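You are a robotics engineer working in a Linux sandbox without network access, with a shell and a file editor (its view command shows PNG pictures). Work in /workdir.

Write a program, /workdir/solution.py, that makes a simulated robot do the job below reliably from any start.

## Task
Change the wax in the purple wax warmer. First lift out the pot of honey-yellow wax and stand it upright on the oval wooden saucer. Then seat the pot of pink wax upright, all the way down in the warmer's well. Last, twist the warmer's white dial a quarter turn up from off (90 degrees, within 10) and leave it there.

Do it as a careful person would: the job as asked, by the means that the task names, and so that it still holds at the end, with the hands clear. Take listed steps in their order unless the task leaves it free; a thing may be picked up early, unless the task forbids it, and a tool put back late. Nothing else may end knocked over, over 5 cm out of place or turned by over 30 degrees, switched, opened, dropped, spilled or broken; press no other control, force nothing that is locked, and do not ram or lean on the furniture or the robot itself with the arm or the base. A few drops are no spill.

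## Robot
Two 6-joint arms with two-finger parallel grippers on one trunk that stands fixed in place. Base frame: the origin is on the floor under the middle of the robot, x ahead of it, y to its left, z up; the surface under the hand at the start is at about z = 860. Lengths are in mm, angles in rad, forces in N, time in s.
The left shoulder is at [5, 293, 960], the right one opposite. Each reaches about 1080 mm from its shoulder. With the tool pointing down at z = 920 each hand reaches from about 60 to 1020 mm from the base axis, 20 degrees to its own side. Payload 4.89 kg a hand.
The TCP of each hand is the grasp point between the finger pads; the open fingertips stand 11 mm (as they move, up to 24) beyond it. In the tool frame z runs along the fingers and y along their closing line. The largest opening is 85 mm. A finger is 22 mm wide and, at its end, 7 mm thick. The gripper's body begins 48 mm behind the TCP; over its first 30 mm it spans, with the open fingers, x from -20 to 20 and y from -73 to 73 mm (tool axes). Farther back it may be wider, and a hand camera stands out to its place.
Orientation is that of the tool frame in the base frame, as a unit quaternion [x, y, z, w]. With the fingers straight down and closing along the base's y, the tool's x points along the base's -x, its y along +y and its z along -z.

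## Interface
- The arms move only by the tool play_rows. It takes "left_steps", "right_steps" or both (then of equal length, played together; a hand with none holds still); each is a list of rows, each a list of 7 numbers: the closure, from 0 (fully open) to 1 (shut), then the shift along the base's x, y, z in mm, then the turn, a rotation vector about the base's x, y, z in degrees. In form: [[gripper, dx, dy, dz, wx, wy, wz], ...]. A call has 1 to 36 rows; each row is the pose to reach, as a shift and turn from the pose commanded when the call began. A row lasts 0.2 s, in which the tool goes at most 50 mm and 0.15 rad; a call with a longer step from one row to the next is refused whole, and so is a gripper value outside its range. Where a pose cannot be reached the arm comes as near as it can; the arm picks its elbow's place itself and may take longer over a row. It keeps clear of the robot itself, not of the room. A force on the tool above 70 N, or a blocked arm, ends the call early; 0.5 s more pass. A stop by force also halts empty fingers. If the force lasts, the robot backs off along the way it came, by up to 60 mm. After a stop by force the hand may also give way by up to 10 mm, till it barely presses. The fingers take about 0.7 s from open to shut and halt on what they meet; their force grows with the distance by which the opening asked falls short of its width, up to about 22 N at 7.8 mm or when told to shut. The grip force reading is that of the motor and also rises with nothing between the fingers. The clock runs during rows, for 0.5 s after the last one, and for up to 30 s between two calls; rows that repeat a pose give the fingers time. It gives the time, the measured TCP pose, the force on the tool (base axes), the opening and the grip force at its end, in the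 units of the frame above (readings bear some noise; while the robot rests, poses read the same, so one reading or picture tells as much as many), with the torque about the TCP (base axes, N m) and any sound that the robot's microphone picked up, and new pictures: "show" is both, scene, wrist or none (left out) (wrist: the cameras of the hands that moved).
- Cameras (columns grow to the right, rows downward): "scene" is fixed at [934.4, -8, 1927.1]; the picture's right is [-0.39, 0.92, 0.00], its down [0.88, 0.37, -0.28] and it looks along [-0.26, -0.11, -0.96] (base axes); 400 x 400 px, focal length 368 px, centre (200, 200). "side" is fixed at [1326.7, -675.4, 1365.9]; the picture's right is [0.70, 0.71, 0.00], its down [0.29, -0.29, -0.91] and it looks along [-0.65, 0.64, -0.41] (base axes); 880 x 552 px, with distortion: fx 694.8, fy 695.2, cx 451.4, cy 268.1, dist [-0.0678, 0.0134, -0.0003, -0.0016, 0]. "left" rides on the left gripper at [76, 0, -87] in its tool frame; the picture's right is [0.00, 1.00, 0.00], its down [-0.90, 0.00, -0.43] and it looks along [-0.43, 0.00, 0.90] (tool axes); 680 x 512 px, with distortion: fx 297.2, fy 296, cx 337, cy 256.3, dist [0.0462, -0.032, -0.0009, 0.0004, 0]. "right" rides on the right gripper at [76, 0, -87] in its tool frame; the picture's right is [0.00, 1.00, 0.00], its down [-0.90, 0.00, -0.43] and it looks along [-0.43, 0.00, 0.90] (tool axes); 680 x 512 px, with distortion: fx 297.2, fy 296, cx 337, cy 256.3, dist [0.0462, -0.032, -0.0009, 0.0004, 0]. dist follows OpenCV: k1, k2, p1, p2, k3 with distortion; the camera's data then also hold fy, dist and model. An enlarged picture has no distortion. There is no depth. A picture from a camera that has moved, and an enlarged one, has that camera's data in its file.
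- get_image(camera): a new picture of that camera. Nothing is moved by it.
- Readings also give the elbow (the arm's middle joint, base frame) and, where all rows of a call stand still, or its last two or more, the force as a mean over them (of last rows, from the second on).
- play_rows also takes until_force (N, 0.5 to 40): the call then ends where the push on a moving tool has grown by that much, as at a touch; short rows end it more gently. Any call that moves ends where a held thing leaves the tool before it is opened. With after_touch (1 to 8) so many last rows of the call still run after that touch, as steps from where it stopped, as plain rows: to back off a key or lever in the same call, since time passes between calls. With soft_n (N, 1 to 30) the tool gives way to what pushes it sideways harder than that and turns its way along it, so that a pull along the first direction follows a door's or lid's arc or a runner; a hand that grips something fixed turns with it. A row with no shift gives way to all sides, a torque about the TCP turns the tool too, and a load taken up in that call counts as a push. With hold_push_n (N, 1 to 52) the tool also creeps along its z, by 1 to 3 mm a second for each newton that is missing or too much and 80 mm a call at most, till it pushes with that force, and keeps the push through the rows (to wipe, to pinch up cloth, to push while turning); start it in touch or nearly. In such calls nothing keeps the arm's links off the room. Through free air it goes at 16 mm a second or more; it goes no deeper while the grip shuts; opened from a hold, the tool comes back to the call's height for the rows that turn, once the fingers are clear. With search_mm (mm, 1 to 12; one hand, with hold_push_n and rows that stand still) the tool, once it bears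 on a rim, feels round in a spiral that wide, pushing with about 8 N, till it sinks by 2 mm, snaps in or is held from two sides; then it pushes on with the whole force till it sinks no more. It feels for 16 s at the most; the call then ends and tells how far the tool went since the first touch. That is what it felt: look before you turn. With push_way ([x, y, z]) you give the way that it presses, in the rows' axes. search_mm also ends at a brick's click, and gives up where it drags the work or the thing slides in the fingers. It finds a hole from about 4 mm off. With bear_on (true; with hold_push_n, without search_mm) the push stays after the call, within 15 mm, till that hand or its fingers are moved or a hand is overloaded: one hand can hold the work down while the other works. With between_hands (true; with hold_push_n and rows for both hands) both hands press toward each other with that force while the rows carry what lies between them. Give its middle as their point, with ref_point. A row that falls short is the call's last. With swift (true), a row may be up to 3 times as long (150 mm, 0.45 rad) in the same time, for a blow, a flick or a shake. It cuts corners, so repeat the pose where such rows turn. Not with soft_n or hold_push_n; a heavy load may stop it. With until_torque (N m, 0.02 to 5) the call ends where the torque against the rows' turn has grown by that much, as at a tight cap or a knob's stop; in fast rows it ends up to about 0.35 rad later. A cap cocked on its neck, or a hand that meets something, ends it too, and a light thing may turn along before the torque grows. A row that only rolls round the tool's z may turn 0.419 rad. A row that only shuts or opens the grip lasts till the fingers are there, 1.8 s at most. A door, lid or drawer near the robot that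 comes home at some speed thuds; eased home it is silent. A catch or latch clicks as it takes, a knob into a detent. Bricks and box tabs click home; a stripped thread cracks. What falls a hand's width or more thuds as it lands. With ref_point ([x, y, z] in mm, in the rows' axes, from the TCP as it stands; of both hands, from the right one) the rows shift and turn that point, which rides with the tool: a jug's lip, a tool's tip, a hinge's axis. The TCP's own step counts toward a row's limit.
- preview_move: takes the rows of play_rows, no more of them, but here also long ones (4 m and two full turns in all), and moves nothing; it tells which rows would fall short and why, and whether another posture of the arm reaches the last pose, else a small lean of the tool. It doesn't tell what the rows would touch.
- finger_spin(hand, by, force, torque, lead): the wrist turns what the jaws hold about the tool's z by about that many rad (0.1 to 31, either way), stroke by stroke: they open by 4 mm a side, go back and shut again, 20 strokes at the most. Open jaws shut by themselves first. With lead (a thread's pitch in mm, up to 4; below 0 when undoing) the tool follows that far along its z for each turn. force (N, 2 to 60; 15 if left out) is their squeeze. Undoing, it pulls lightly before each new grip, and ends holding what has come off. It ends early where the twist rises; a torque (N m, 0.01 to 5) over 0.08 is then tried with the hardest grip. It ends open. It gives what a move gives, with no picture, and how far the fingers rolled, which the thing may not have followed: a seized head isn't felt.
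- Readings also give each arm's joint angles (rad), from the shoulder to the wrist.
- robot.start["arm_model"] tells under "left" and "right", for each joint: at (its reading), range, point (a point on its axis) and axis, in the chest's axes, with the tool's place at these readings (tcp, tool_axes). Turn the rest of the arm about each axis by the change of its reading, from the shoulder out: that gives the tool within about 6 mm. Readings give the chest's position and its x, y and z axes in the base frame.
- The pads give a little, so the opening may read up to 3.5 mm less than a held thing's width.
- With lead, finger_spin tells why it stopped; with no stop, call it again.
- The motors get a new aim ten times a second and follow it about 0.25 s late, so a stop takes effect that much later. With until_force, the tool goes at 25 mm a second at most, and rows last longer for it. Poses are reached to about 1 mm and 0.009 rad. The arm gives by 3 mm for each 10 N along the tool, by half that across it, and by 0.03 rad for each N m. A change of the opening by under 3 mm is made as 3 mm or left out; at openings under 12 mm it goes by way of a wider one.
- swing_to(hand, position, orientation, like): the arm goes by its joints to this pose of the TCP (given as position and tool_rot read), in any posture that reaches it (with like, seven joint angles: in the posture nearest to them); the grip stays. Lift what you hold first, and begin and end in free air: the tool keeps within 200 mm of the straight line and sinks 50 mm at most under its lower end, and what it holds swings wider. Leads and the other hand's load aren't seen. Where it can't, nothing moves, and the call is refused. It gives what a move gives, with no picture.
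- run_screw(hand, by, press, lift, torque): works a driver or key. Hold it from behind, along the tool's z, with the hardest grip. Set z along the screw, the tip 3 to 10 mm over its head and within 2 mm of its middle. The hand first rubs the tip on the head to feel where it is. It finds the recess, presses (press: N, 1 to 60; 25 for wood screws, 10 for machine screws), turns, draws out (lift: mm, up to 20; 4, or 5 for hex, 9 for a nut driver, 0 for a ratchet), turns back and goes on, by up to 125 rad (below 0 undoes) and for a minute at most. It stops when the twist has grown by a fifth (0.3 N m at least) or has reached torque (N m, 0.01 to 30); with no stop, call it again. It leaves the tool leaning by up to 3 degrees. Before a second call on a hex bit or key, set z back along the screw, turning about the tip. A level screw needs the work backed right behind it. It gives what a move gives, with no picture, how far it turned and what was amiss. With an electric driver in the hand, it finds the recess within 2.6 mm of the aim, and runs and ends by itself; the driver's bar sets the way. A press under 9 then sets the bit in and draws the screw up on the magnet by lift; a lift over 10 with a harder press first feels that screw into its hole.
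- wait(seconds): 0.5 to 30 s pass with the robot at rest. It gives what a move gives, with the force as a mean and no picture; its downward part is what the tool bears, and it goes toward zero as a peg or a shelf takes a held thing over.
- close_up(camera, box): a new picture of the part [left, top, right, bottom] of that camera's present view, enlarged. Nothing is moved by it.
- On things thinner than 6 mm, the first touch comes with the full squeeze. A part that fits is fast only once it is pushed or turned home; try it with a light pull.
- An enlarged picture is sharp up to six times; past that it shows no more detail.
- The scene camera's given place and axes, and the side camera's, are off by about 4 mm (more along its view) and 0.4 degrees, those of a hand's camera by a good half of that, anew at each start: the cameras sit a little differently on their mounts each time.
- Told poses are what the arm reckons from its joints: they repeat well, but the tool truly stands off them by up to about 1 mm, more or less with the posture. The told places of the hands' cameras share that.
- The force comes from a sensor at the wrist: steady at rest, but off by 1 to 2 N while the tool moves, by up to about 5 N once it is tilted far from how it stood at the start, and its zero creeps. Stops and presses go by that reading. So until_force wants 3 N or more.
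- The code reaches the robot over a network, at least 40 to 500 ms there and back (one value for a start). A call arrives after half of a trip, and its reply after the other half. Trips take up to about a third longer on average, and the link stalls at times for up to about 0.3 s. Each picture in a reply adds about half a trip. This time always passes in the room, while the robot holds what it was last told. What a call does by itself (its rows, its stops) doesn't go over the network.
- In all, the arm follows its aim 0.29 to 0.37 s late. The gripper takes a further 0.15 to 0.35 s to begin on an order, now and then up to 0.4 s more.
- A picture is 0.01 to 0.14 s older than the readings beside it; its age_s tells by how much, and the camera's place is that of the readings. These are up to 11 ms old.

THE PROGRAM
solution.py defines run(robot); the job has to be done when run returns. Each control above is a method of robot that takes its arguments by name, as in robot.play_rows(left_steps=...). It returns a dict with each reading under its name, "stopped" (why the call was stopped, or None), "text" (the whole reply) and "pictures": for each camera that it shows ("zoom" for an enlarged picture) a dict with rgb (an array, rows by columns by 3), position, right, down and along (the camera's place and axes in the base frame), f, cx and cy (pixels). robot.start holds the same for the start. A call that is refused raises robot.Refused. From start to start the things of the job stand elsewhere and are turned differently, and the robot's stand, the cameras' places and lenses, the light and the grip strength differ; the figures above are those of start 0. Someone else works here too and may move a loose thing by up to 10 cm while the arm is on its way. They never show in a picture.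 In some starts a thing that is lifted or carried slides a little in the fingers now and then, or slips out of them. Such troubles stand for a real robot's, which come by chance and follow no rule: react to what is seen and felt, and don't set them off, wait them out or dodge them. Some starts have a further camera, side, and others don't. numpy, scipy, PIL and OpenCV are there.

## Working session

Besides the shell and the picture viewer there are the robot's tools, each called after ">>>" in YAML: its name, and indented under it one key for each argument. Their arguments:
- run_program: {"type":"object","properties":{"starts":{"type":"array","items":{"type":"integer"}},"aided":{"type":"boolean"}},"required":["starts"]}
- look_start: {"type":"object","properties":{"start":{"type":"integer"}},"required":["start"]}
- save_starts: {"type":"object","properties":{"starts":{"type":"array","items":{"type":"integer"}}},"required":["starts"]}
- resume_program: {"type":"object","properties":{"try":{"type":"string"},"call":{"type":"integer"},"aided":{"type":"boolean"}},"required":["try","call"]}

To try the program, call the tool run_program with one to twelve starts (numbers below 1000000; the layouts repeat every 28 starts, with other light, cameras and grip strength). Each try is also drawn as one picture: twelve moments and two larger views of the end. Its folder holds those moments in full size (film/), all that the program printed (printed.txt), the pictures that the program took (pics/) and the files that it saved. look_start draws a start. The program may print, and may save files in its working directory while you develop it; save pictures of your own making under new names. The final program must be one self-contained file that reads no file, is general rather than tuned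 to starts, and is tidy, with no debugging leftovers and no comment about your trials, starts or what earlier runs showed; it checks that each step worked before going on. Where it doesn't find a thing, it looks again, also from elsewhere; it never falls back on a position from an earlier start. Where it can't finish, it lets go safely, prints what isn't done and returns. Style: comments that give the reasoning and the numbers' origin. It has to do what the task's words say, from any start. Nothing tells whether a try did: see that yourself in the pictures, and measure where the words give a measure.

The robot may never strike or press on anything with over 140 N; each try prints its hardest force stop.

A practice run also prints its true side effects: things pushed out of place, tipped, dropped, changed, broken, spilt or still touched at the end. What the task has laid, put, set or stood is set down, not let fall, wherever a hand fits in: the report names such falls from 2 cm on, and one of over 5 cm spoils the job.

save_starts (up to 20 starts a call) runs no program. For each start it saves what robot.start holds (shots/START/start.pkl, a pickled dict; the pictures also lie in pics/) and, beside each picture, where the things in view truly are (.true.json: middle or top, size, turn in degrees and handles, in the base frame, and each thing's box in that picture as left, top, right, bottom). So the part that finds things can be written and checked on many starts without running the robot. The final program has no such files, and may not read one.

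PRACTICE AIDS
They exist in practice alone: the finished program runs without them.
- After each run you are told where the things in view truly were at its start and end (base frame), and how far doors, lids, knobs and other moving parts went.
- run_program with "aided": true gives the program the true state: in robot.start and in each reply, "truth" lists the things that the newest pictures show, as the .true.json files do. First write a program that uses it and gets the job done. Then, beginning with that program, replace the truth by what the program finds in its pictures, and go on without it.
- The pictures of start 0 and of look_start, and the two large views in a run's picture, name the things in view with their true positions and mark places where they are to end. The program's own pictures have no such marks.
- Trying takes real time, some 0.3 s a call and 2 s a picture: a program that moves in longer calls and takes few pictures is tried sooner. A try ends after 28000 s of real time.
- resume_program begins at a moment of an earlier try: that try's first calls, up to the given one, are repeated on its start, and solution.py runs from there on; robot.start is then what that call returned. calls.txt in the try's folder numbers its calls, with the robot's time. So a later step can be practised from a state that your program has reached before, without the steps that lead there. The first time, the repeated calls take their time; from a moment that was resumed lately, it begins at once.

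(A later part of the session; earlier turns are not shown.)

>>> run_program:
  starts: [1,2,3,5,7,10,11,22]
  aided: true

```text
start 1: the program ran to its end; ended at 107 s after 72 calls; force stops 0; side effects: none; picture: runs/005_start1/film.png
truly, at the start (base frame, mm): honey wax pot middle [997.0, -148.0, 948.0], turned -45.0 degrees; soap saucer middle [478.0, -296.0, 864.0], turned -123.0 degrees; rose wax pot middle [742.0, -406.0, 915.0], turned 57.0 degrees; wax warmer well top [997.0, -148.0, 894.0], turned -45.0 degrees; wax warmer dial middle [931.0, -215.0, 898.0], turned to 0.0 degrees (shut 0.0, open 180.0); skin care fridge door middle [584.0, 103.0, 991.0], turned to 0.0 degrees (shut 0.0, open 110.0); clay mask jar cap middle [566.0, -42.0, 902.0], turned -45.0 degrees; jade face stone middle [500.0, 26.0, 864.0], turned -30.0 degrees; eye gel jar middle [636.0, 212.0, 1010.0], turned -45.0 degrees; clay mask jar middle [566.0, -42.0, 882.0], turned -45.0 degrees; skin care fridge middle [668.0, 187.0, 995.0], turned -45.0 degrees; jewellery chest bottom drawer middle [743.0, 263.0, 1285.0], slid to 0.0 (shut 0.0, open 90.0); facial steamer nozzle middle [786.0, -49.0, 1044.0], turned to 0.2 degrees (shut -25.0, open 20.0); jewellery chest middle drawer middle [743.0, 263.0, 1327.0], slid to 0.0 (shut 0.0, open 90.0)
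truly, at the end (base frame, mm): honey wax pot middle [477.0, -297.0, 924.0], turned -29.0 degrees; soap saucer middle [478.0, -296.0, 864.0], turned -123.0 degrees; rose wax pot middle [995.0, -149.0, 949.0], turned 71.0 degrees; wax warmer well top [996.0, -149.0, 894.0], turned -46.0 degrees; wax warmer dial middle [929.0, -215.0, 898.0], turned to 90.0 degrees (shut 0.0, open 180.0); press-on nail middle [929.0, -373.0, 875.0], turned -51.0 degrees; press-on nail middle [938.0, -384.0, 875.0], turned -51.0 degrees; press-on nail middle [948.0, -396.0, 875.0], turned -51.0 degrees; press-on nail set middle [948.0, -396.0, 867.0], turned -51.0 degrees; press-on nail middle [957.0, -408.0, 875.0], turned -51.0 degrees; press-on nail middle [966.0, -419.0, 875.0], turned -51.0 degrees; wax warmer middle [993.0, -152.0, 909.0], turned -46.0 degrees; press-on nail middle [996.0, -446.0, 875.0], turned -43.0 degrees; press-on nail middle [1007.0, -456.0, 875.0], turned -43.0 degrees; press-on nail middle [1018.0, -467.0, 875.0], turned -43.0 degrees; press-on nail set middle [1018.0, -467.0, 867.0], turned -43.0 degrees
truly, parts that move: wax warmer dial turns from 0 (shut) to 180 (open) degrees: 0 at the start, 0 to 90 on the way, 90 at the end; skin care fridge door turns from 0 (shut) to 110 (open) degrees: 0 at the start, 0 to 0 on the way, 0 at the end; jewellery chest bottom drawer slides from 0 (shut) to 90 (open) mm: 0 at the start, 0 to 0 on the way, 0 at the end; facial steamer nozzle turns from -25 (shut) to 20 (open) degrees: 0.2 at the start, 0.2 to 0.2 on the way, 0.2 at the end; jewellery chest middle drawer slides from 0 (shut) to 90 (open) mm: 0 at the start, 0 to 0 on the way, 0 at the end; facial steamer switch turns from -11 (shut) to 11 (open) degrees: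 -11 at the start, -11 to -11 on the way, -11 at the end; night mask tube flip top turns from 0 (shut) to 150 (open) degrees: -0 at the start, -0 to -0 on the way, -0 at the end; make-up chest top drawer slides from 0 (shut) to 540 (open) mm: 0 at the start, 0 to 0 on the way, 0 at the end
k [744.0, -406.0, 1043.0] y56 t0 dial 0.0
  t 55.9 n17 pos [ 995.9 -147.8 1091.8] err 0.8 0.005 w 5.5 F [ 0.1 -1.1 -3.1] 
pink over pink [995.0, -148.0, 1042.0] y71 t0 dial 0.0
  t 57.5 n4 pos [ 997.5 -148.8 1079.5] err 1.3 0.003 w 5.5 F [ 0.1 -0.7 -3.1] 
pink low pink [997.0, -149.0, 1030.0] y71 t0 dial 0.0
  t 58.9 n3 pos [ 996.  -148.4 1079.4] err 0.8 0.003 w 5.5 F [ 0.6 -1.2 -3.3] 
  t 65.0 n28 pos [ 995.8 -148.2  998.3] err 8.4 0.003 w 5.5 F [ 0.1 -0.6 -1.9] stopped in row 27 (right hand): the force on the tool changed by as much as was asked; the commanded pose now lies on the row's line, as far along as the tool got
pink down pink [995.0, -148.0, 949.0] y71 t0 dial 0.0
  t 67.0 n3 pos [ 995.4 -148.1  999.2] err 1.0 0.000 w 26.1 F [ 0.3 -0.2  2.4] 
  t 69.0 n7 pos [ 951.9 -155.2 1038.8] err 0.8 0.003 w 26.1 F [ 0.4 -0.9 -0.2] 
  t 70.7 n5 pos [ 909.  -185.2 1094.7] err 0.7 0.002 w 26.1 F [ 0.2 -0.7 -0.2] 
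pink released pink [996.0, -148.0, 948.0] y71 t0 dial 0.0
stroke 27 [ 55. -22.]
route 19
  t 77.0 n26 pos [ 859.3 -241.5  973.5] err 0.8 0.002 w 46.0 F [ 0.4 -0.3  0.1] 
dial far dial 0.0
  t 78.6 n4 pos [ 894.4 -231.5  931.5] err 0.4 0.002 w 46.0 F [ 0.  -0.5  0.2] 
dial pre dial 0.0
  t 81.4 n10 pos [ 916.5 -223.8  904.4] err 1.0 0.008 w 46.0 F [ 0.  -0.6  0.1] 
  t 83.3 n3 pos [ 916.8 -224.5  904.9] err 0.9 0.002 w 25.0 F [ 2.1 -2.8  1.6] 
dial shut pink [996.0, -148.0, 949.0] y71 t0 dial 0.3
  t 86.9 n14 pos [ 920.5 -228.7  905. ] err 0.4 0.007 w 25.0 F [-0.3  0.7  2.7] 
dial turned pink [995.0, -148.0, 949.0] y71 t0 dial 45.0
  t 88.7 n3 pos [ 920.4 -228.7  904. ] err 1.0 0.000 w 45.6 F [-0.9  0.7  0.8] 
  t 90.6 n6 pos [ 914.4 -250.   931.2] err 1.1 0.000 w 45.6 F [-0.5  1.1  0.2] 
dial open dial 45.0
stroke 27 [ 55. -22.]
  t 93.5 n9 pos [ 893.8 -231.6  931.3] err 0.8 0.006 w 45.6 F [-0.2 -0.6 -0.1] 
dial pre dial 45.0
  t 96.3 n10 pos [ 916.4 -224.3  904.4] err 0.7 0.004 w 45.6 F [ 0.2 -0.5 -0.1] 
  t 98.0 n3 pos [ 916.4 -224.4  904.5] err 0.1 0.003 w 24.6 F [ 0.5 -1.   0. ] 
dial shut pink [995.0, -149.0, 949.0] y71 t0 dial 45.0
  t 101.6 n14 pos [ 919.9 -228.3  904.8] err 0.4 0.001 w 24.6 F [-0.7  0.4  0.7] 
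dial turned dial 90.0 warmer [993.0, -152.0, 909.0] y-46 t0
  t 103.4 n3 pos [ 919.9 -228.3  904.8] err 0.0 0.000 w 46.4 F [-0.4  0.8  0.4] 
  t 105.3 n6 pos [ 914.1 -249.8  931.3] err 0.7 0.000 w 46.4 F [-0.1  1.1  0.5] 
dial open dial 90.0
  t 107.1 n5 pos [ 895.3 -312.7 1007.7] err 0.9 0.000 w 46.4 F [-0.3  1.   0.1] 
end dial 90.0

start 2: the program ran to its end; ended at 111 s after 72 calls; force stops 0; side effects: none; picture: runs/005_start2/film.png
truly, at the start (base frame, mm): honey wax pot middle [1068.0, -148.0, 948.0], turned -45.0 degrees; soap saucer middle [564.0, -279.0, 864.0], turned -153.0 degrees; rose wax pot middle [895.0, -223.0, 915.0], turned -150.0 degrees; wax warmer well top [1068.0, -148.0, 894.0], turned -45.0 degrees; wax warmer dial middle [1001.0, -215.0, 898.0], turned to 0.0 degrees (shut 0.0, open 180.0); skin care fridge door middle [655.0, 103.0, 991.0], turned to 0.0 degrees (shut 0.0, open 110.0); jade face stone middle [570.0, 26.0, 864.0], turned -30.0 degrees; clay mask jar cap middle [636.0, -42.0, 902.0], turned -45.0 degrees; clay mask jar middle [636.0, -42.0, 882.0], turned -45.0 degrees; skin care fridge middle [739.0, 187.0, 995.0], turned -45.0 degrees
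truly, at the end (base frame, mm): honey wax pot middle [566.0, -278.0, 924.0], turned -73.0 degrees; soap saucer middle [564.0, -279.0, 864.0], turned -153.0 degrees; rose wax pot middle [1067.0, -149.0, 949.0], turned -105.0 degrees; wax warmer well top [1067.0, -149.0, 894.0], turned -45.0 degrees; wax warmer dial middle [1000.0, -215.0, 898.0], turned to 90.6 degrees (shut 0.0, open 180.0); press-on nail middle [999.0, -373.0, 875.0], turned -51.0 degrees; press-on nail middle [1009.0, -384.0, 875.0], turned -51.0 degrees; press-on nail middle [1018.0, -396.0, 875.0], turned -51.0 degrees; press-on nail set middle [1018.0, -396.0, 867.0], turned -51.0 degrees; press-on nail middle [1028.0, -408.0, 875.0], turned -51.0 degrees; press-on nail middle [1037.0, -419.0, 875.0], turned -51.0 degrees; wax warmer middle [1063.0, -152.0, 909.0], turned -45.0 degrees; press-on nail middle [1067.0, -446.0, 875.0], turned -43.0 degrees; press-on nail middle [1078.0, -456.0, 875.0], turned -43.0 degrees; press-on nail middle [1089.0, -467.0, 875.0], turned -43.0 degrees; press-on nail set middle [1089.0, -467.0, 867.0], turned -43.0 degrees
truly, parts that move: wax warmer dial turns from 0 (shut) to 180 (open) degrees: 0 at the start, 0 to 90.6 on the way, 90.6 at the end; skin care fridge door turns from 0 (shut) to 110 (open) degrees: 0 at the start, 0 to 0 on the way, 0 at the end; facial steamer nozzle turns from -25 (shut) to 20 (open) degrees: 0.2 at the start, 0.2 to 0.2 on the way, 0.2 at the end; facial steamer switch turns from -11 (shut) to 11 (open) degrees: -11 at the start, -11 to -11 on the way, -11 at the end; night mask tube flip top turns from 0 (shut) to 150 (open) degrees: -0 at the start, -0 to -0 on the way, -0 at the end; make-up chest top drawer slides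 from 0 (shut) to 540 (open) mm: 0 at the start, 0 to 0 on the way, 0 at the end; make-up chest third drawer slides from 0 (shut) to 540 (open) mm: 0 at the start, 0 to 0 on the way, 0 at the end
0] y-149 t0 dial 0.0
  t 60.6 n10 pos [1067.5 -147.6 1092.5] err 0.2 0.004 w 5.5 F [ 0.9 -1.4 -2.3] 
pink over pink [1067.0, -149.0, 1042.0] y-104 t1 dial 0.0
  t 62.4 n4 pos [1068.1 -147.2 1078.9] err 0.4 0.002 w 5.5 F [ 1.  -1.  -2.2] 
pink low pink [1067.0, -149.0, 1029.0] y-104 t1 dial 0.0
  t 63.9 n3 pos [1068.  -147.2 1078.9] err 0.4 0.000 w 5.5 F [ 0.9 -1.1 -2.2] 
  t 70.0 n28 pos [1068.1 -147.1  998.9] err 8.5 0.002 w 5.5 F [ 1.5 -0.9 -1.4] stopped in row 27 (right hand): the force on the tool changed by as much as was asked; the commanded pose now lies on the row's line, as far along as the tool got
pink down pink [1068.0, -148.0, 949.0] y-104 t1 dial 0.0
  t 71.9 n3 pos [1068.1 -147.   999.7] err 0.8 0.002 w 26.0 F [ 1.2 -0.5  3.5] 
  t 74.0 n7 pos [1022.2 -164.5 1032.9] err 1.0 0.002 w 26.0 F [ 1.4 -0.7  0.3] 
  t 75.8 n5 pos [ 977.1 -158.5 1098.2] err 1.0 0.002 w 26.0 F [ 1.3 -1.3  0.4] 
pink released pink [1068.0, -149.0, 948.0] y-104 t0 dial 0.0
stroke 27 [ 55. -22.]
route 37
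  t 78.5 n8 pos [ 930.6 -240.7  973. ] err 0.5 0.007 w 46.0 F [ 0.9 -0.3  1.1] 
dial far dial 0.0
  t 80.3 n4 pos [ 965.  -230.8  932.1] err 0.8 0.001 w 46.0 F [ 0.9 -0.6  1.1] 
dial pre dial 0.0
  t 83.2 n10 pos [ 987.5 -225.   904.8] err 0.5 0.002 w 46.0 F [ 0.7 -0.5  1.3] 
  t 85.2 n3 pos [ 987.5 -224.9  904.6] err 0.2 0.000 w 24.3 F [ 0.5 -0.6  1.2] 
dial shut pink [1068.0, -149.0, 949.0] y-104 t0 dial 0.1
  t 88.9 n14 pos [ 990.6 -228.6  904.6] err 0.8 0.007 w 24.3 F [-3.9 -0.8  0.1] 
dial turned pink [1068.0, -149.0, 949.0] y-105 t0 dial 45.3
  t 91.4 n3 pos [ 990.5 -228.6  904.6] err 0.1 0.002 w 46.4 F [ 0.4 -0.6 -0.2] 
  t 93.4 n6 pos [ 985.  -250.9  931.2] err 0.8 0.008 w 46.4 F [ 0.9 -0.6 -0.4] 
dial open dial 45.4
stroke 27 [ 55. -22.]
  t 96.3 n9 pos [ 965.7 -230.9  931.5] err 0.4 0.007 w 46.4 F [ 0.8 -0.6  0.5] 
dial pre dial 45.4
  t 99.0 n9 pos [ 986.6 -224.4  904.7] err 0.8 0.005 w 46.4 F [ 0.8 -0.4  1.2] 
  t 101.0 n3 pos [ 986.7 -224.6  905.1] err 0.5 0.005 w 24.3 F [ 2.2 -1.6  2.3] 
dial shut dial 45.5
  t 104.7 n14 pos [ 990.4 -228.4  905.3] err 0.7 0.006 w 24.3 F [-2.9 -0.9  1.4] 
dial turned pink [1067.0, -149.0, 949.0] y-105 t0 dial 90.6 warmer [1063.0, -152.0, 909.0] y-45 t0
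  t 106.9 n3 pos [ 991.3 -228.3  905.1] err 0.9 0.009 w 46.4 F [ 0.6 -0.4  0.2] 
  t 108.8 n6 pos [ 984.9 -250.8  931.2] err 0.6 0.000 w 46.4 F [ 0.7 -0.1 -0.3] 
dial open dial 90.6
  t 110.8 n5 pos [ 966.5 -313.9 1007. ] err 0.5 0.002 w 46.4 F [ 0.7 -0.5 -0.3] 
end dial 90.6

start 3: the program ran to its end; ended at 126 s after 73 calls; force stops 0; side effects: none; picture: runs/005_start3/film.png
truly, at the start (base frame, mm): honey wax pot middle [1032.0, -184.0, 948.0], turned -45.0 degrees; soap saucer middle [759.0, -396.0, 864.0], turned 151.0 degrees; rose wax pot middle [831.0, -269.0, 915.0], turned 39.0 degrees; wax warmer well top [1032.0, -184.0, 894.0], turned -45.0 degrees; wax warmer dial middle [966.0, -250.0, 898.0], turned to 0.0 degrees (shut 0.0, open 180.0); skin care fridge door middle [620.0, 67.0, 991.0], turned to 0.0 degrees (shut 0.0, open 110.0); jade face stone middle [535.0, -10.0, 864.0], turned -30.0 degrees; clay mask jar cap middle [601.0, -78.0, 902.0], turned -45.0 degrees; gold ring middle [725.0, 241.0, 1282.0], turned -41.0 degrees; clay mask jar middle [601.0, -78.0, 882.0], turned -45.0 degrees; skin care fridge middle [704.0, 152.0, 995.0], turned -45.0 degrees; filling cup middle [728.0, -177.0, 903.0], turned -45.0 degrees; jewellery chest bottom drawer middle [779.0, 227.0, 1285.0], slid to 0.0 (shut 0.0, open 90.0)
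truly, at the end (base frame, mm): honey wax pot middle [758.0, -396.0, 924.0], turned -44.0 degrees; soap saucer middle [759.0, -396.0, 864.0], turned 151.0 degrees; rose wax pot middle [1031.0, -184.0, 949.0], turned 68.0 degrees; wax warmer well top [1031.0, -184.0, 894.0], turned -45.0 degrees; wax warmer dial middle [964.0, -250.0, 898.0], turned to 90.7 degrees (shut 0.0, open 180.0); press-on nail middle [964.0, -408.0, 875.0], turned -51.0 degrees; press-on nail middle [973.0, -420.0, 875.0], turned -51.0 degrees; press-on nail middle [983.0, -431.0, 875.0], turned -51.0 degrees; press-on nail set middle [983.0, -431.0, 867.0], turned -51.0 degrees; press-on nail middle [992.0, -443.0, 875.0], turned -51.0 degrees; press-on nail middle [1002.0, -455.0, 875.0], turned -51.0 degrees; wax warmer middle [1027.0, -187.0, 909.0], turned -45.0 degrees; nail lamp start button middle [1209.0, -417.0, 965.0], slid to -0.0 (shut 0.0, open 4.0); nail lamp middle [1202.0, -368.0, 911.0], turned -45.0 degrees; facial steamer nozzle middle [821.0, -84.0, 1044.0], turned to 0.2 degrees (shut -25.0, open 20.0); filling cup middle [728.0, -177.0, 903.0], turned -45.0 degrees
truly, parts that move: wax warmer dial turns from 0 (shut) to 180 (open) degrees: 0 at the start, 0 to 90.7 on the way, 90.7 at the end; skin care fridge door turns from 0 (shut) to 110 (open) degrees: 0 at the start, 0 to 0 on the way, 0 at the end; jewellery chest bottom drawer slides from 0 (shut) to 90 (open) mm: 0 at the start, 0 to 0 on the way, 0 at the end; facial steamer nozzle turns from -25 (shut) to 20 (open) degrees: 0.2 at the start, 0.2 to 0.2 on the way, 0.2 at the end; facial steamer switch turns from -11 (shut) to 11 (open) degrees: -11 at the start, -11 to -11 on the way, -11 at the end; nail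 lamp start button slides from 0 (shut) to 4 (open) mm: -0 at the start, -0 to -0 on the way, -0 at the end
 pink [832.0, -270.0, 1042.0] y38 t0 dial 0.0
  t 68.5 n11 pos [1032.6 -182.4 1091.5] err 0.2 0.004 w 5.8 F [ 0.8 -0.3 -2.2] 
pink over pink [1032.0, -183.0, 1042.0] y68 t0 dial 0.0
  t 70.5 n4 pos [1032.7 -182.9 1078. ] err 0.3 0.003 w 5.8 F [ 0.7 -0.2 -1.8] 
pink low pink [1032.0, -184.0, 1028.0] y68 t0 dial 0.0
  t 72.2 n3 pos [1033.  -182.8 1078.2] err 0.3 0.003 w 5.8 F [ 0.8 -0.4 -2. ] 
  t 78.4 n28 pos [1032.5 -182.5  998.7] err 8.0 0.002 w 5.8 F [ 0.8  0.2 -0.6] stopped in row 28 (right hand): the force on the tool changed by as much as was asked; the commanded pose now lies on the row's line, as far along as the tool got
pink down pink [1032.0, -184.0, 949.0] y69 t0 dial 0.0
  t 80.8 n3 pos [1032.5 -182.8 1000. ] err 1.3 0.002 w 25.9 F [0.9 0.3 3. ] 
  t 83.1 n7 pos [ 994.9 -207.3 1038.5] err 1.4 0.002 w 25.9 F [ 1.1 -0.3  0.6] 
  t 84.9 n5 pos [ 961.2 -251.2 1088.9] err 0.1 0.002 w 25.9 F [0.6 0.1 0.2] 
pink released pink [1032.0, -184.0, 948.0] y68 t0 dial 0.0
stroke 23 [ 65. -22.]
route 34
  t 91.4 n25 pos [ 904.5 -261.8  983.4] err 0.5 0.006 w 46.1 F [-0.5 -0.4  0.3] 
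dial far dial 0.0
  t 93.3 n4 pos [ 934.  -258.8  938.1] err 0.5 0.007 w 46.1 F [-0.4 -0.6  0.3] 
dial pre dial 0.0
  t 96.5 n10 pos [ 953.  -256.9  907.9] err 0.5 0.004 w 46.1 F [-0.6 -0.6  0.3] 
  t 98.6 n3 pos [ 953.  -257.1  908. ] err 0.2 0.000 w 25.0 F [ 0.4 -1.1  1.3] 
dial shut pink [1032.0, -184.0, 949.0] y68 t0 dial 0.1
  t 102.5 n14 pos [ 958.2 -263.1  908.2] err 0.7 0.010 w 25.0 F [-1.6 -1.1  0.9] 
dial turned pink [1031.0, -184.0, 949.0] y68 t0 dial 45.4 warmer [1028.0, -187.0, 909.0] y-45 t0
  t 104.6 n3 pos [ 958.9 -262.5  908.3] err 0.9 0.000 w 46.4 F [0.9 1.1 0.8] 
  t 106.7 n6 pos [ 957.1 -281.9  937.6] err 0.3 0.000 w 46.7 F [1.6 1.2 0.4] 
dial open dial 45.5
stroke 22 [ 65. -22.]
  t 109.8 n9 pos [ 933.  -258.9  938. ] err 0.4 0.002 w 46.4 F [-0.2 -0.9 -0.1] 
dial pre dial 45.5
  t 113.0 n10 pos [ 952.1 -257.1  907.6] err 0.8 0.004 w 46.4 F [-0.1 -0.5  0.3] 
  t 115.1 n3 pos [ 952.1 -257.5  907.6] err 0.4 0.007 w 25.0 F [ 0.4 -1.1  1.1] 
dial shut dial 45.6
  t 119.0 n14 pos [ 956.9 -262.5  907.7] err 1.0 0.007 w 25.0 F [-1.5 -1.8  1.3] 
dial turned dial 90.7 warmer [1027.0, -187.0, 909.0] y-45 t0
  t 121.2 n3 pos [ 957.7 -262.7  907.7] err 0.8 0.009 w 46.4 F [1.4 0.6 1. ] 
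  t 123.3 n6 pos [ 956.3 -281.9  936.7] err 0.6 0.000 w 46.4 F [1.5 0.9 0.3] 
dial open dial 90.7
  t 125.4 n5 pos [ 950.1 -336.2 1020.6] err 0.8 0.003 w 46.4 F [1.2 1.2 0.5] 
end dial 90.7

start 5: the program ran to its end; ended at 105 s after 72 calls; force stops 0; side effects: none; picture: runs/005_start5/film.png
truly, at the start (base frame, mm): honey wax pot middle [1032.0, -113.0, 948.0], turned -45.0 degrees; soap saucer middle [654.0, -340.0, 864.0], turned 109.0 degrees; rose wax pot middle [841.0, -174.0, 915.0], turned -49.0 degrees; wax warmer well top [1032.0, -113.0, 894.0], turned -45.0 degrees; wax warmer dial middle [966.0, -180.0, 898.0], turned to 0.0 degrees (shut 0.0, open 180.0); skin care fridge door middle [620.0, 138.0, 991.0], turned to 0.0 degrees (shut 0.0, open 110.0); eye gel jar cap middle [672.0, 247.0, 1026.0], turned -45.0 degrees; eye gel jar middle [672.0, 247.0, 1010.0], turned -45.0 degrees; jade face stone middle [535.0, 61.0, 864.0], turned -30.0 degrees; clay mask jar cap middle [601.0, -7.0, 902.0], turned -45.0 degrees; skin care fridge middle [704.0, 223.0, 995.0], turned -45.0 degrees; clay mask jar middle [601.0, -7.0, 882.0], turned -45.0 degrees; jewellery chest bottom drawer middle [779.0, 298.0, 1285.0], slid to 0.0 (shut 0.0, open 90.0); jewellery chest middle drawer middle [779.0, 298.0, 1327.0], slid to 0.0 (shut 0.0, open 90.0); jewellery chest middle [781.0, 301.0, 1335.0], turned -45.0 degrees; facial steamer nozzle middle [821.0, -13.0, 1044.0], turned to 0.2 degrees (shut -25.0, open 20.0)
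truly, at the end (base frame, mm): honey wax pot middle [653.0, -340.0, 924.0], turned -44.0 degrees; soap saucer middle [654.0, -340.0, 864.0], turned 109.0 degrees; rose wax pot middle [1032.0, -113.0, 949.0], turned -48.0 degrees; wax warmer well top [1032.0, -114.0, 894.0], turned -45.0 degrees; wax warmer dial middle [965.0, -180.0, 898.0], turned to 89.6 degrees (shut 0.0, open 180.0); press-on nail middle [964.0, -337.0, 875.0], turned -51.0 degrees; press-on nail middle [973.0, -349.0, 875.0], turned -51.0 degrees; press-on nail middle [983.0, -361.0, 875.0], turned -51.0 degrees; press-on nail set middle [983.0, -361.0, 867.0], turned -51.0 degrees; press-on nail middle [992.0, -372.0, 875.0], turned -51.0 degrees; press-on nail middle [1002.0, -384.0, 875.0], turned -51.0 degrees; wax warmer middle [1028.0, -117.0, 909.0], turned -45.0 degrees; press-on nail middle [1032.0, -411.0, 875.0], turned -43.0 degrees; press-on nail middle [1043.0, -421.0, 875.0], turned -43.0 degrees; press-on nail middle [1054.0, -431.0, 875.0], turned -43.0 degrees; press-on nail set middle [1054.0, -431.0, 867.0], turned -43.0 degrees
truly, parts that move: wax warmer dial turns from 0 (shut) to 180 (open) degrees: 0 at the start, 0 to 89.6 on the way, 89.6 at the end; skin care fridge door turns from 0 (shut) to 110 (open) degrees: 0 at the start, 0 to 0 on the way, 0 at the end; jewellery chest bottom drawer slides from 0 (shut) to 90 (open) mm: 0 at the start, 0 to 0 on the way, 0 at the end; jewellery chest middle drawer slides from 0 (shut) to 90 (open) mm: 0 at the start, 0 to 0 on the way, 0 at the end; facial steamer nozzle turns from -25 (shut) to 20 (open) degrees: 0.2 at the start, 0.2 to 0.2 on the way, 0.2 at the end; facial steamer switch turns from -11 (shut) to 11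 (open) degrees: -11 at the start, -11 to -11 on the way, -11 at the end
.3 n10 pos [1032.1 -113.5 1092.8] err 0.8 0.002 w 5.7 F [-2.5 -0.1 -0.1] 
pink over pink [1032.0, -113.0, 1042.0] y-48 t1 dial 0.0
  t 57.0 n4 pos [1032.1 -114.7 1079.1] err 0.6 0.002 w 5.7 F [-2.3 -0.2 -0.4] 
pink low pink [1032.0, -115.0, 1029.0] y-48 t1 dial 0.0
  t 58.5 n3 pos [1032.8 -113.2 1079.2] err 0.5 0.004 w 5.7 F [-2.4 -0.5 -0.3] 
  t 64.6 n28 pos [1032.9 -112.5  998.4] err 7.7 0.003 w 5.7 F [-2.5 -0.6  0.9] stopped in row 28 (right hand): the force on the tool changed by as much as was asked; the commanded pose now lies on the row's line, as far along as the tool got
pink down pink [1033.0, -112.0, 949.0] y-48 t0 dial 0.0
  t 66.4 n3 pos [1032. -113.  999.] err 1.2 0.000 w 25.6 F [-2.  -0.3  4.9] 
  t 68.6 n7 pos [ 991.4 -131.5 1038.2] err 1.0 0.000 w 26.0 F [-2.6 -0.3  2.7] 
  t 70.3 n5 pos [ 941.2 -127.7 1097.8] err 0.4 0.000 w 26.0 F [-2.1 -0.7  2.4] 
pink released pink [1033.0, -112.0, 948.0] y-48 t0 dial 0.0
stroke 28 [ 60. -22.]
route 50
  t 74.0 n13 pos [ 900.3 -198.7  978.7] err 0.7 0.006 w 46.0 F [-2.2 -0.7  2.5] 
dial far dial 0.0
  t 75.7 n4 pos [ 931.5 -192.5  935.4] err 0.9 0.014 w 46.0 F [-2.2 -0.5  2.3] 
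dial pre dial 0.0
  t 78.6 n10 pos [ 952.7 -188.2  906. ] err 0.7 0.008 w 46.0 F [-2.2 -0.5  2.6] 
  t 80.5 n3 pos [ 952.5 -188.3  905.8] err 0.3 0.002 w 24.4 F [-2.9 -0.3  2.7] 
dial shut pink [1033.0, -112.0, 949.0] y-48 t0 dial 0.0
  t 84.1 n14 pos [ 956.6 -193.   906.2] err 0.6 0.003 w 24.4 F [-4.2 -1.4  1.6] 
dial turned pink [1032.0, -113.0, 949.0] y-49 t0 dial 45.1
  t 86.4 n3 pos [ 956.6 -193.   906.2] err 0.0 0.000 w 45.6 F [-0.4  0.5  1.8] 
  t 88.3 n6 pos [ 953.1 -213.8  934.1] err 0.9 0.002 w 45.6 F [-0.5  0.8  1.3] 
dial open dial 45.1
stroke 28 [ 60. -22.]
  t 91.2 n9 pos [ 931.8 -192.5  935. ] err 0.4 0.008 w 45.6 F [-2.2 -0.8  2.3] 
dial pre dial 45.1
  t 94.0 n10 pos [ 952.5 -187.9  906.4] err 0.5 0.004 w 45.6 F [-2.4 -0.5  2.7] 
  t 95.7 n3 pos [ 952.5 -188.1  906.4] err 0.2 0.000 w 24.8 F [-2.7 -0.4  3. ] 
dial shut pink [1033.0, -113.0, 949.0] y-48 t0 dial 45.0
  t 99.4 n14 pos [ 957.  -193.5  906.5] err 0.7 0.008 w 24.8 F [-2.7 -1.4  1.8] 
dial turned pink [1032.0, -113.0, 949.0] y-48 t0 dial 89.5 warmer [1028.0, -117.0, 909.0] y-45 t0
  t 101.2 n3 pos [ 957.3 -193.2  906.8] err 0.5 0.000 w 46.0 F [-0.4  0.3  1.3] 
  t 103.2 n6 pos [ 953.4 -213.9  935. ] err 0.4 0.000 w 46.0 F [-0.3  0.8  1. ] 
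dial open dial 89.6
  t 105.0 n5 pos [ 941.2 -272.2 1015. ] err 0.4 0.000 w 46.0 F [-0.1  0.8  1.7] 
end dial 89.6

start 7: the program ran to its end; ended at 132 s after 72 calls; force stops 0; side effects: none; picture: runs/005_start7/film.png
truly, at the start (base frame, mm): honey wax pot middle [1032.0, -113.0, 948.0], turned -45.0 degrees; soap saucer middle [631.0, -212.0, 864.0], turned -85.0 degrees; rose wax pot middle [883.0, -203.0, 915.0], turned -105.0 degrees; wax warmer well top [1032.0, -113.0, 894.0], turned -45.0 degrees; wax warmer dial middle [966.0, -180.0, 898.0], turned to 0.0 degrees (shut 0.0, open 180.0); skin care fridge door middle [620.0, 138.0, 991.0], turned to 0.0 degrees (shut 0.0, open 110.0); clay mask jar cap middle [601.0, -7.0, 902.0], turned -45.0 degrees; jade face stone middle [535.0, 61.0, 864.0], turned -30.0 degrees; clay mask jar middle [601.0, -7.0, 882.0], turned -45.0 degrees; skin care fridge middle [704.0, 223.0, 995.0], turned -45.0 degrees; facial steamer nozzle middle [821.0, -13.0, 1044.0], turned to 0.2 degrees (shut -25.0, open 20.0); jewellery chest bottom drawer middle [779.0, 298.0, 1285.0], slid to 0.0 (shut 0.0, open 90.0); filling cup middle [728.0, -106.0, 903.0], turned -45.0 degrees; jewellery chest middle drawer middle [779.0, 298.0, 1327.0], slid to 0.0 (shut 0.0, open 90.0); facial steamer switch middle [798.0, 9.0, 902.0], turned to -11.0 degrees (shut -11.0, open 11.0); jewellery chest middle [781.0, 301.0, 1335.0], turned -45.0 degrees
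truly, at the end (base frame, mm): honey wax pot middle [632.0, -212.0, 924.0], turned -44.0 degrees; soap saucer middle [631.0, -212.0, 864.0], turned -85.0 degrees; rose wax pot middle [1032.0, -114.0, 949.0], turned -104.0 degrees; wax warmer well top [1032.0, -114.0, 894.0], turned -44.0 degrees; wax warmer dial middle [966.0, -181.0, 898.0], turned to 90.5 degrees (shut 0.0, open 180.0); press-on nail middle [964.0, -337.0, 875.0], turned -51.0 degrees; press-on nail middle [973.0, -349.0, 875.0], turned -51.0 degrees; press-on nail middle [983.0, -361.0, 875.0], turned -51.0 degrees; press-on nail set middle [983.0, -361.0, 867.0], turned -51.0 degrees; press-on nail middle [992.0, -372.0, 875.0], turned -51.0 degrees; press-on nail middle [1002.0, -384.0, 875.0], turned -51.0 degrees; press-on nail middle [1032.0, -411.0, 875.0], turned -43.0 degrees; wax warmer middle [1028.0, -117.0, 909.0], turned -44.0 degrees; press-on nail middle [1043.0, -421.0, 875.0], turned -43.0 degrees; press-on nail middle [1054.0, -431.0, 875.0], turned -43.0 degrees; skin care fridge door middle [620.0, 138.0, 991.0], turned to 0.0 degrees (shut 0.0, open 110.0)
truly, parts that move: wax warmer dial turns from 0 (shut) to 180 (open) degrees: 0 at the start, 0 to 90.5 on the way, 90.5 at the end; skin care fridge door turns from 0 (shut) to 110 (open) degrees: 0 at the start, 0 to 0 on the way, 0 at the end; facial steamer nozzle turns from -25 (shut) to 20 (open) degrees: 0.2 at the start, 0.2 to 0.2 on the way, 0.2 at the end; jewellery chest bottom drawer slides from 0 (shut) to 90 (open) mm: 0 at the start, 0 to 0 on the way, 0 at the end; jewellery chest middle drawer slides from 0 (shut) to 90 (open) mm: 0 at the start, 0 to 0 on the way, 0 at the end; facial steamer switch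 turns from -11 (shut) to 11 (open) degrees: -11 at the start, -11 to -11 on the way, -11 at the end
4 -2.9] 
pink lifted pink [884.0, -203.0, 1043.0] y-105 t1 dial 0.0
  t 69.9 n9 pos [1032.7 -112.7 1091.2] err 0.9 0.003 w 5.6 F [-0.8  0.3 -2.1] 
pink over pink [1032.0, -114.0, 1042.0] y-105 t1 dial 0.0
  t 72.0 n4 pos [1032.6 -113.1 1078.1] err 0.8 0.000 w 5.6 F [-0.3  0.9 -2.2] 
pink low pink [1032.0, -114.0, 1029.0] y-105 t1 dial 0.0
  t 74.1 n3 pos [1033.2 -112.9 1078. ] err 0.4 0.003 w 5.6 F [-0.3  1.1 -2.4] 
  t 80.4 n28 pos [1033.4 -112.9  998. ] err 8.5 0.004 w 5.6 F [ 0.2  0.7 -1.6] stopped in row 28 (right hand): the force on the tool changed by as much as was asked; the commanded pose now lies on the row's line, as far along as the tool got
pink down pink [1033.0, -114.0, 949.0] y-105 t0 dial 0.0
  t 82.8 n3 pos [1032.1 -112.9  999.1] err 1.7 0.000 w 26.0 F [-0.7  0.7  3.1] 
  t 85.2 n7 pos [ 991.3 -130.6 1037.5] err 1.6 0.002 w 26.0 F [-0.5  0.4  1.1] 
  t 87.2 n5 pos [ 954.4 -170.  1092. ] err 0.4 0.002 w 26.0 F [-0.5  0.8  0.6] 
pink released pink [1033.0, -114.0, 948.0] y-105 t0 dial 0.0
stroke 26 [ 60. -18.]
route 34
  t 93.7 n24 pos [ 905.3 -203.4  981.1] err 0.9 0.005 w 46.0 F [-0.5  0.3  0.5] 
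dial far dial 0.0
  t 95.9 n4 pos [ 934.  -194.7  936. ] err 0.4 0.003 w 46.0 F [0.4 0.2 1.1] 
dial pre dial 0.0
  t 99.3 n10 pos [ 953.5 -189.1  906.7] err 0.5 0.004 w 46.0 F [-0.3  0.2  1. ] 
  t 101.5 n3 pos [ 953.3 -189.   906.4] err 0.4 0.005 w 24.4 F [-0.8  1.1  0.9] 
dial shut pink [1033.0, -114.0, 949.0] y-104 t0 dial 0.0
  t 105.7 n14 pos [ 957.3 -193.8  905.7] err 0.7 0.010 w 24.4 F [-3.2  0.1 -0.2] 
dial turned pink [1032.0, -114.0, 949.0] y-104 t0 dial 45.5
  t 108.4 n3 pos [ 958.  -193.4  906.6] err 1.2 0.008 w 46.4 F [ 0.2  1.2 -0.3] 
  t 110.5 n6 pos [ 955.1 -216.5  933.3] err 0.9 0.003 w 46.4 F [ 0.   1.1 -0.6] 
dial open dial 45.5
stroke 26 [ 60. -18.]
  t 114.0 n9 pos [ 934.5 -194.1  936.1] err 0.7 0.006 w 46.4 F [0.4 0.7 0.3] 
dial pre dial 45.5
  t 117.2 n9 pos [ 952.9 -189.   906.9] err 0.3 0.007 w 46.4 F [0.2 0.6 0.6] 
  t 119.4 n3 pos [ 952.8 -188.9  906.8] err 0.2 0.002 w 24.8 F [-0.7  1.   0.7] 
dial shut dial 45.4
  t 123.6 n14 pos [ 957.3 -194.4  906. ] err 0.8 0.010 w 24.8 F [-4.5  1.7  0.7] 
dial turned dial 90.4 warmer [1028.0, -117.0, 909.0] y-44 t0
  t 126.4 n3 pos [ 957.3 -194.4  906. ] err 0.0 0.000 w 46.4 F [0.  1.8 0.8] 
  t 128.6 n6 pos [ 955.8 -216.5  932.5] err 1.0 0.007 w 46.4 F [ 0.1  1.3 -0.3] 
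dial open dial 90.5
  t 131.0 n5 pos [ 948.8 -280.3 1009.9] err 0.8 0.000 w 46.4 F [0.  0.4 0.1] 
end dial 90.5

start 10: the program ran to its end; ended at 121 s after 72 calls; force stops 0; side effects: none; picture: runs/005_start10/film.png
truly, at the start (base frame, mm): honey wax pot middle [810.0, 700.0, 948.0], turned 0.0 degrees; soap saucer middle [469.0, 323.0, 864.0], turned 99.0 degrees; rose wax pot middle [811.0, 274.0, 915.0], turned 114.0 degrees; wax warmer well top [810.0, 700.0, 894.0], turned 0.0 degrees; wax warmer dial middle [810.0, 606.0, 898.0], turned to 0.0 degrees (shut 0.0, open 180.0); facial steamer nozzle middle [590.0, 621.0, 1044.0], turned to 0.2 degrees (shut -25.0, open 20.0); skin care fridge door middle [341.0, 586.0, 991.0], turned to 0.0 degrees (shut 0.0, open 110.0); clay mask jar cap middle [430.0, 470.0, 902.0], turned 0.0 degrees; filling cup middle [590.0, 490.0, 903.0], turned 0.0 degrees; clay mask jar middle [430.0, 470.0, 882.0], turned 0.0 degrees; eye cream jar middle [575.0, 785.0, 1293.0], turned 28.0 degrees; facial steamer switch middle [558.0, 620.0, 902.0], turned to -11.0 degrees (shut -11.0, open 11.0); eye cream jar cap middle [575.0, 785.0, 1314.0], turned 28.0 degrees; skin care fridge middle [340.0, 705.0, 995.0], turned 0.0 degrees; face wash bottle middle [495.0, 794.0, 1342.0], turned -1.0 degrees; jewellery chest bottom drawer middle [340.0, 811.0, 1285.0], slid to 0.0 (shut 0.0, open 90.0)
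truly, at the end (base frame, mm): honey wax pot middle [470.0, 323.0, 924.0], turned 30.0 degrees; soap saucer middle [469.0, 323.0, 864.0], turned 99.0 degrees; rose wax pot middle [807.0, 699.0, 949.0], turned 172.0 degrees; wax warmer well top [809.0, 699.0, 894.0], turned -1.0 degrees; wax warmer dial middle [807.0, 605.0, 898.0], turned to 91.4 degrees (shut 0.0, open 180.0); press-on nail middle [920.0, 493.0, 875.0], turned -6.0 degrees; press-on nail middle [935.0, 491.0, 875.0], turned -6.0 degrees; press-on nail middle [950.0, 490.0, 875.0], turned -6.0 degrees; press-on nail set middle [950.0, 490.0, 867.0], turned -6.0 degrees; press-on nail middle [965.0, 488.0, 875.0], turned -6.0 degrees; press-on nail middle [980.0, 486.0, 875.0], turned -6.0 degrees; press-on nail middle [1020.0, 489.0, 875.0], turned 2.0 degrees; press-on nail middle [1035.0, 489.0, 875.0], turned 2.0 degrees; press-on nail middle [1050.0, 490.0, 875.0], turned 2.0 degrees; wax warmer middle [809.0, 694.0, 909.0], turned -1.0 degrees; press-on nail set middle [1050.0, 490.0, 867.0], turned 2.0 degrees
truly, parts that move: wax warmer dial turns from 0 (shut) to 180 (open) degrees: 0 at the start, 0 to 91.4 on the way, 91.4 at the end; facial steamer nozzle turns from -25 (shut) to 20 (open) degrees: 0.2 at the start, 0.2 to 0.2 on the way, 0.2 at the end; skin care fridge door turns from 0 (shut) to 110 (open) degrees: 0 at the start, 0 to 0 on the way, 0 at the end; facial steamer switch turns from -11 (shut) to 11 (open) degrees: -11 at the start, -11 to -11 on the way, -11 at the end; jewellery chest bottom drawer slides from 0 (shut) to 90 (open) mm: 0 at the start, 0 to 0 on the way, 0 at the end; night mask tube flip top turns from 0 (shut) to 150 (open) degrees: -0 at the start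, -0 to -0 on the way, -0 at the end; make-up chest top drawer slides from 0 (shut) to 540 (open) mm: 0 at the start, 0 to 0 on the way, 0 at the end; make-up chest third drawer slides from 0 (shut) to 540 (open) mm: 0 at the start, 0 to 0 on the way, 0 at the end
lifted pink [811.0, 274.0, 1043.0] y113 t1 dial 0.0
  t 63.6 n20 pos [ 809.8  701.  1091.9] err 0.9 0.004 w 5.6 F [ 1.  -2.9 -2.7] 
pink over pink [810.0, 700.0, 1042.0] y173 t0 dial 0.0
  t 65.7 n4 pos [ 810.1  700.9 1079. ] err 0.7 0.003 w 5.6 F [ 0.9 -2.1 -2.7] 
pink low pink [811.0, 700.0, 1029.0] y173 t0 dial 0.0
  t 67.5 n3 pos [ 809.5  699.9 1079.2] err 0.7 0.002 w 5.6 F [ 1.  -2.  -2.8] 
  t 73.7 n28 pos [807.6 699.6 998.4] err 7.8 0.003 w 5.6 F [ 0.7 -2.3 -1.4] stopped in row 27 (left hand): the force on the tool changed by as much as was asked; the commanded pose now lies on the row's line, as far along as the tool got
pink down pink [808.0, 699.0, 949.0] y173 t0 dial 0.0
  t 76.0 n3 pos [807.7 699.7 999. ] err 0.6 0.002 w 26.0 F [ 0.2 -2.2  2.6] 
  t 78.2 n7 pos [ 816.4  655.8 1038.8] err 0.4 0.005 w 26.0 F [ 0.9 -2.3  0.3] 
  t 80.1 n5 pos [ 848.8  616.5 1097.1] err 0.8 0.005 w 26.0 F [ 0.8 -1.9  0.2] 
pink released pink [808.0, 699.0, 948.0] y173 t0 dial 0.0
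stroke 11 [ 40. -12.]
route 48
  t 85.2 n18 pos [797.2 518.9 955.7] err 0.9 0.004 w 46.0 F [ 1.4 -2.   0.1] 
dial far dial 0.0
  t 87.2 n4 pos [805.3 559.9 921.4] err 0.5 0.010 w 46.0 F [ 1.1 -2.1  0. ] 
dial pre dial 0.0
  t 90.5 n10 pos [809.  587.2 899. ] err 0.8 0.007 w 46.0 F [ 1.  -2.1  0.3] 
  t 92.4 n3 pos [809.3 586.9 899.4] err 0.6 0.000 w 24.0 F [ 1.7 -2.8  0.7] 
dial shut pink [808.0, 699.0, 949.0] y173 t0 dial 1.0 warmer [810.0, 695.0, 909.0] y-1 t0
  t 96.4 n14 pos [809.7 586.6 899. ] err 0.9 0.007 w 24.0 F [ 0.  -2.8  3.1] 
dial turned dial 46.4 warmer [810.0, 694.0, 909.0] y-1 t0
  t 98.7 n3 pos [809.6 586.5 898. ] err 1.0 0.000 w 46.4 F [ 1.  -2.3  0.3] 
  t 100.8 n6 pos [822.  559.9 916.7] err 0.6 0.000 w 46.4 F [ 0.4 -2.6  0.1] 
dial open dial 46.5
stroke 10 [ 40. -12.]
  t 104.0 n9 pos [802.7 559.2 921.5] err 0.3 0.006 w 46.4 F [ 0.9 -2.  -0.3] 
dial pre dial 46.5
  t 107.3 n10 pos [807.5 585.3 898.9] err 0.8 0.005 w 46.4 F [ 0.7 -2.4  0.2] 
  t 109.3 n3 pos [807.9 584.9 899.3] err 0.7 0.003 w 24.0 F [ 0.  -5.   0.4] 
dial shut pink [807.0, 699.0, 949.0] y172 t0 dial 47.0
  t 113.4 n14 pos [807.9 584.9 898.8] err 1.0 0.004 w 24.0 F [-0.9 -6.3 -0.1] 
dial turned dial 91.3 warmer [809.0, 694.0, 909.0] y-1 t0
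  t 115.8 n3 pos [808.6 585.8 898.9] err 1.1 0.000 w 46.0 F [ 1.  -2.8  0. ] 
  t 117.9 n6 pos [820.1 558.6 917.7] err 0.2 0.000 w 46.0 F [ 0.9 -2.4  0. ] 
dial open dial 91.4
  t 120.2 n5 pos [853.8 480.6 971.7] err 0.7 0.003 w 46.0 F [ 0.5 -2.5  0.3] 
end dial 91.4

start 11: the program ran to its end; ended at 137 s after 72 calls; force stops 0; side effects: none; picture: runs/005_start11/film.png
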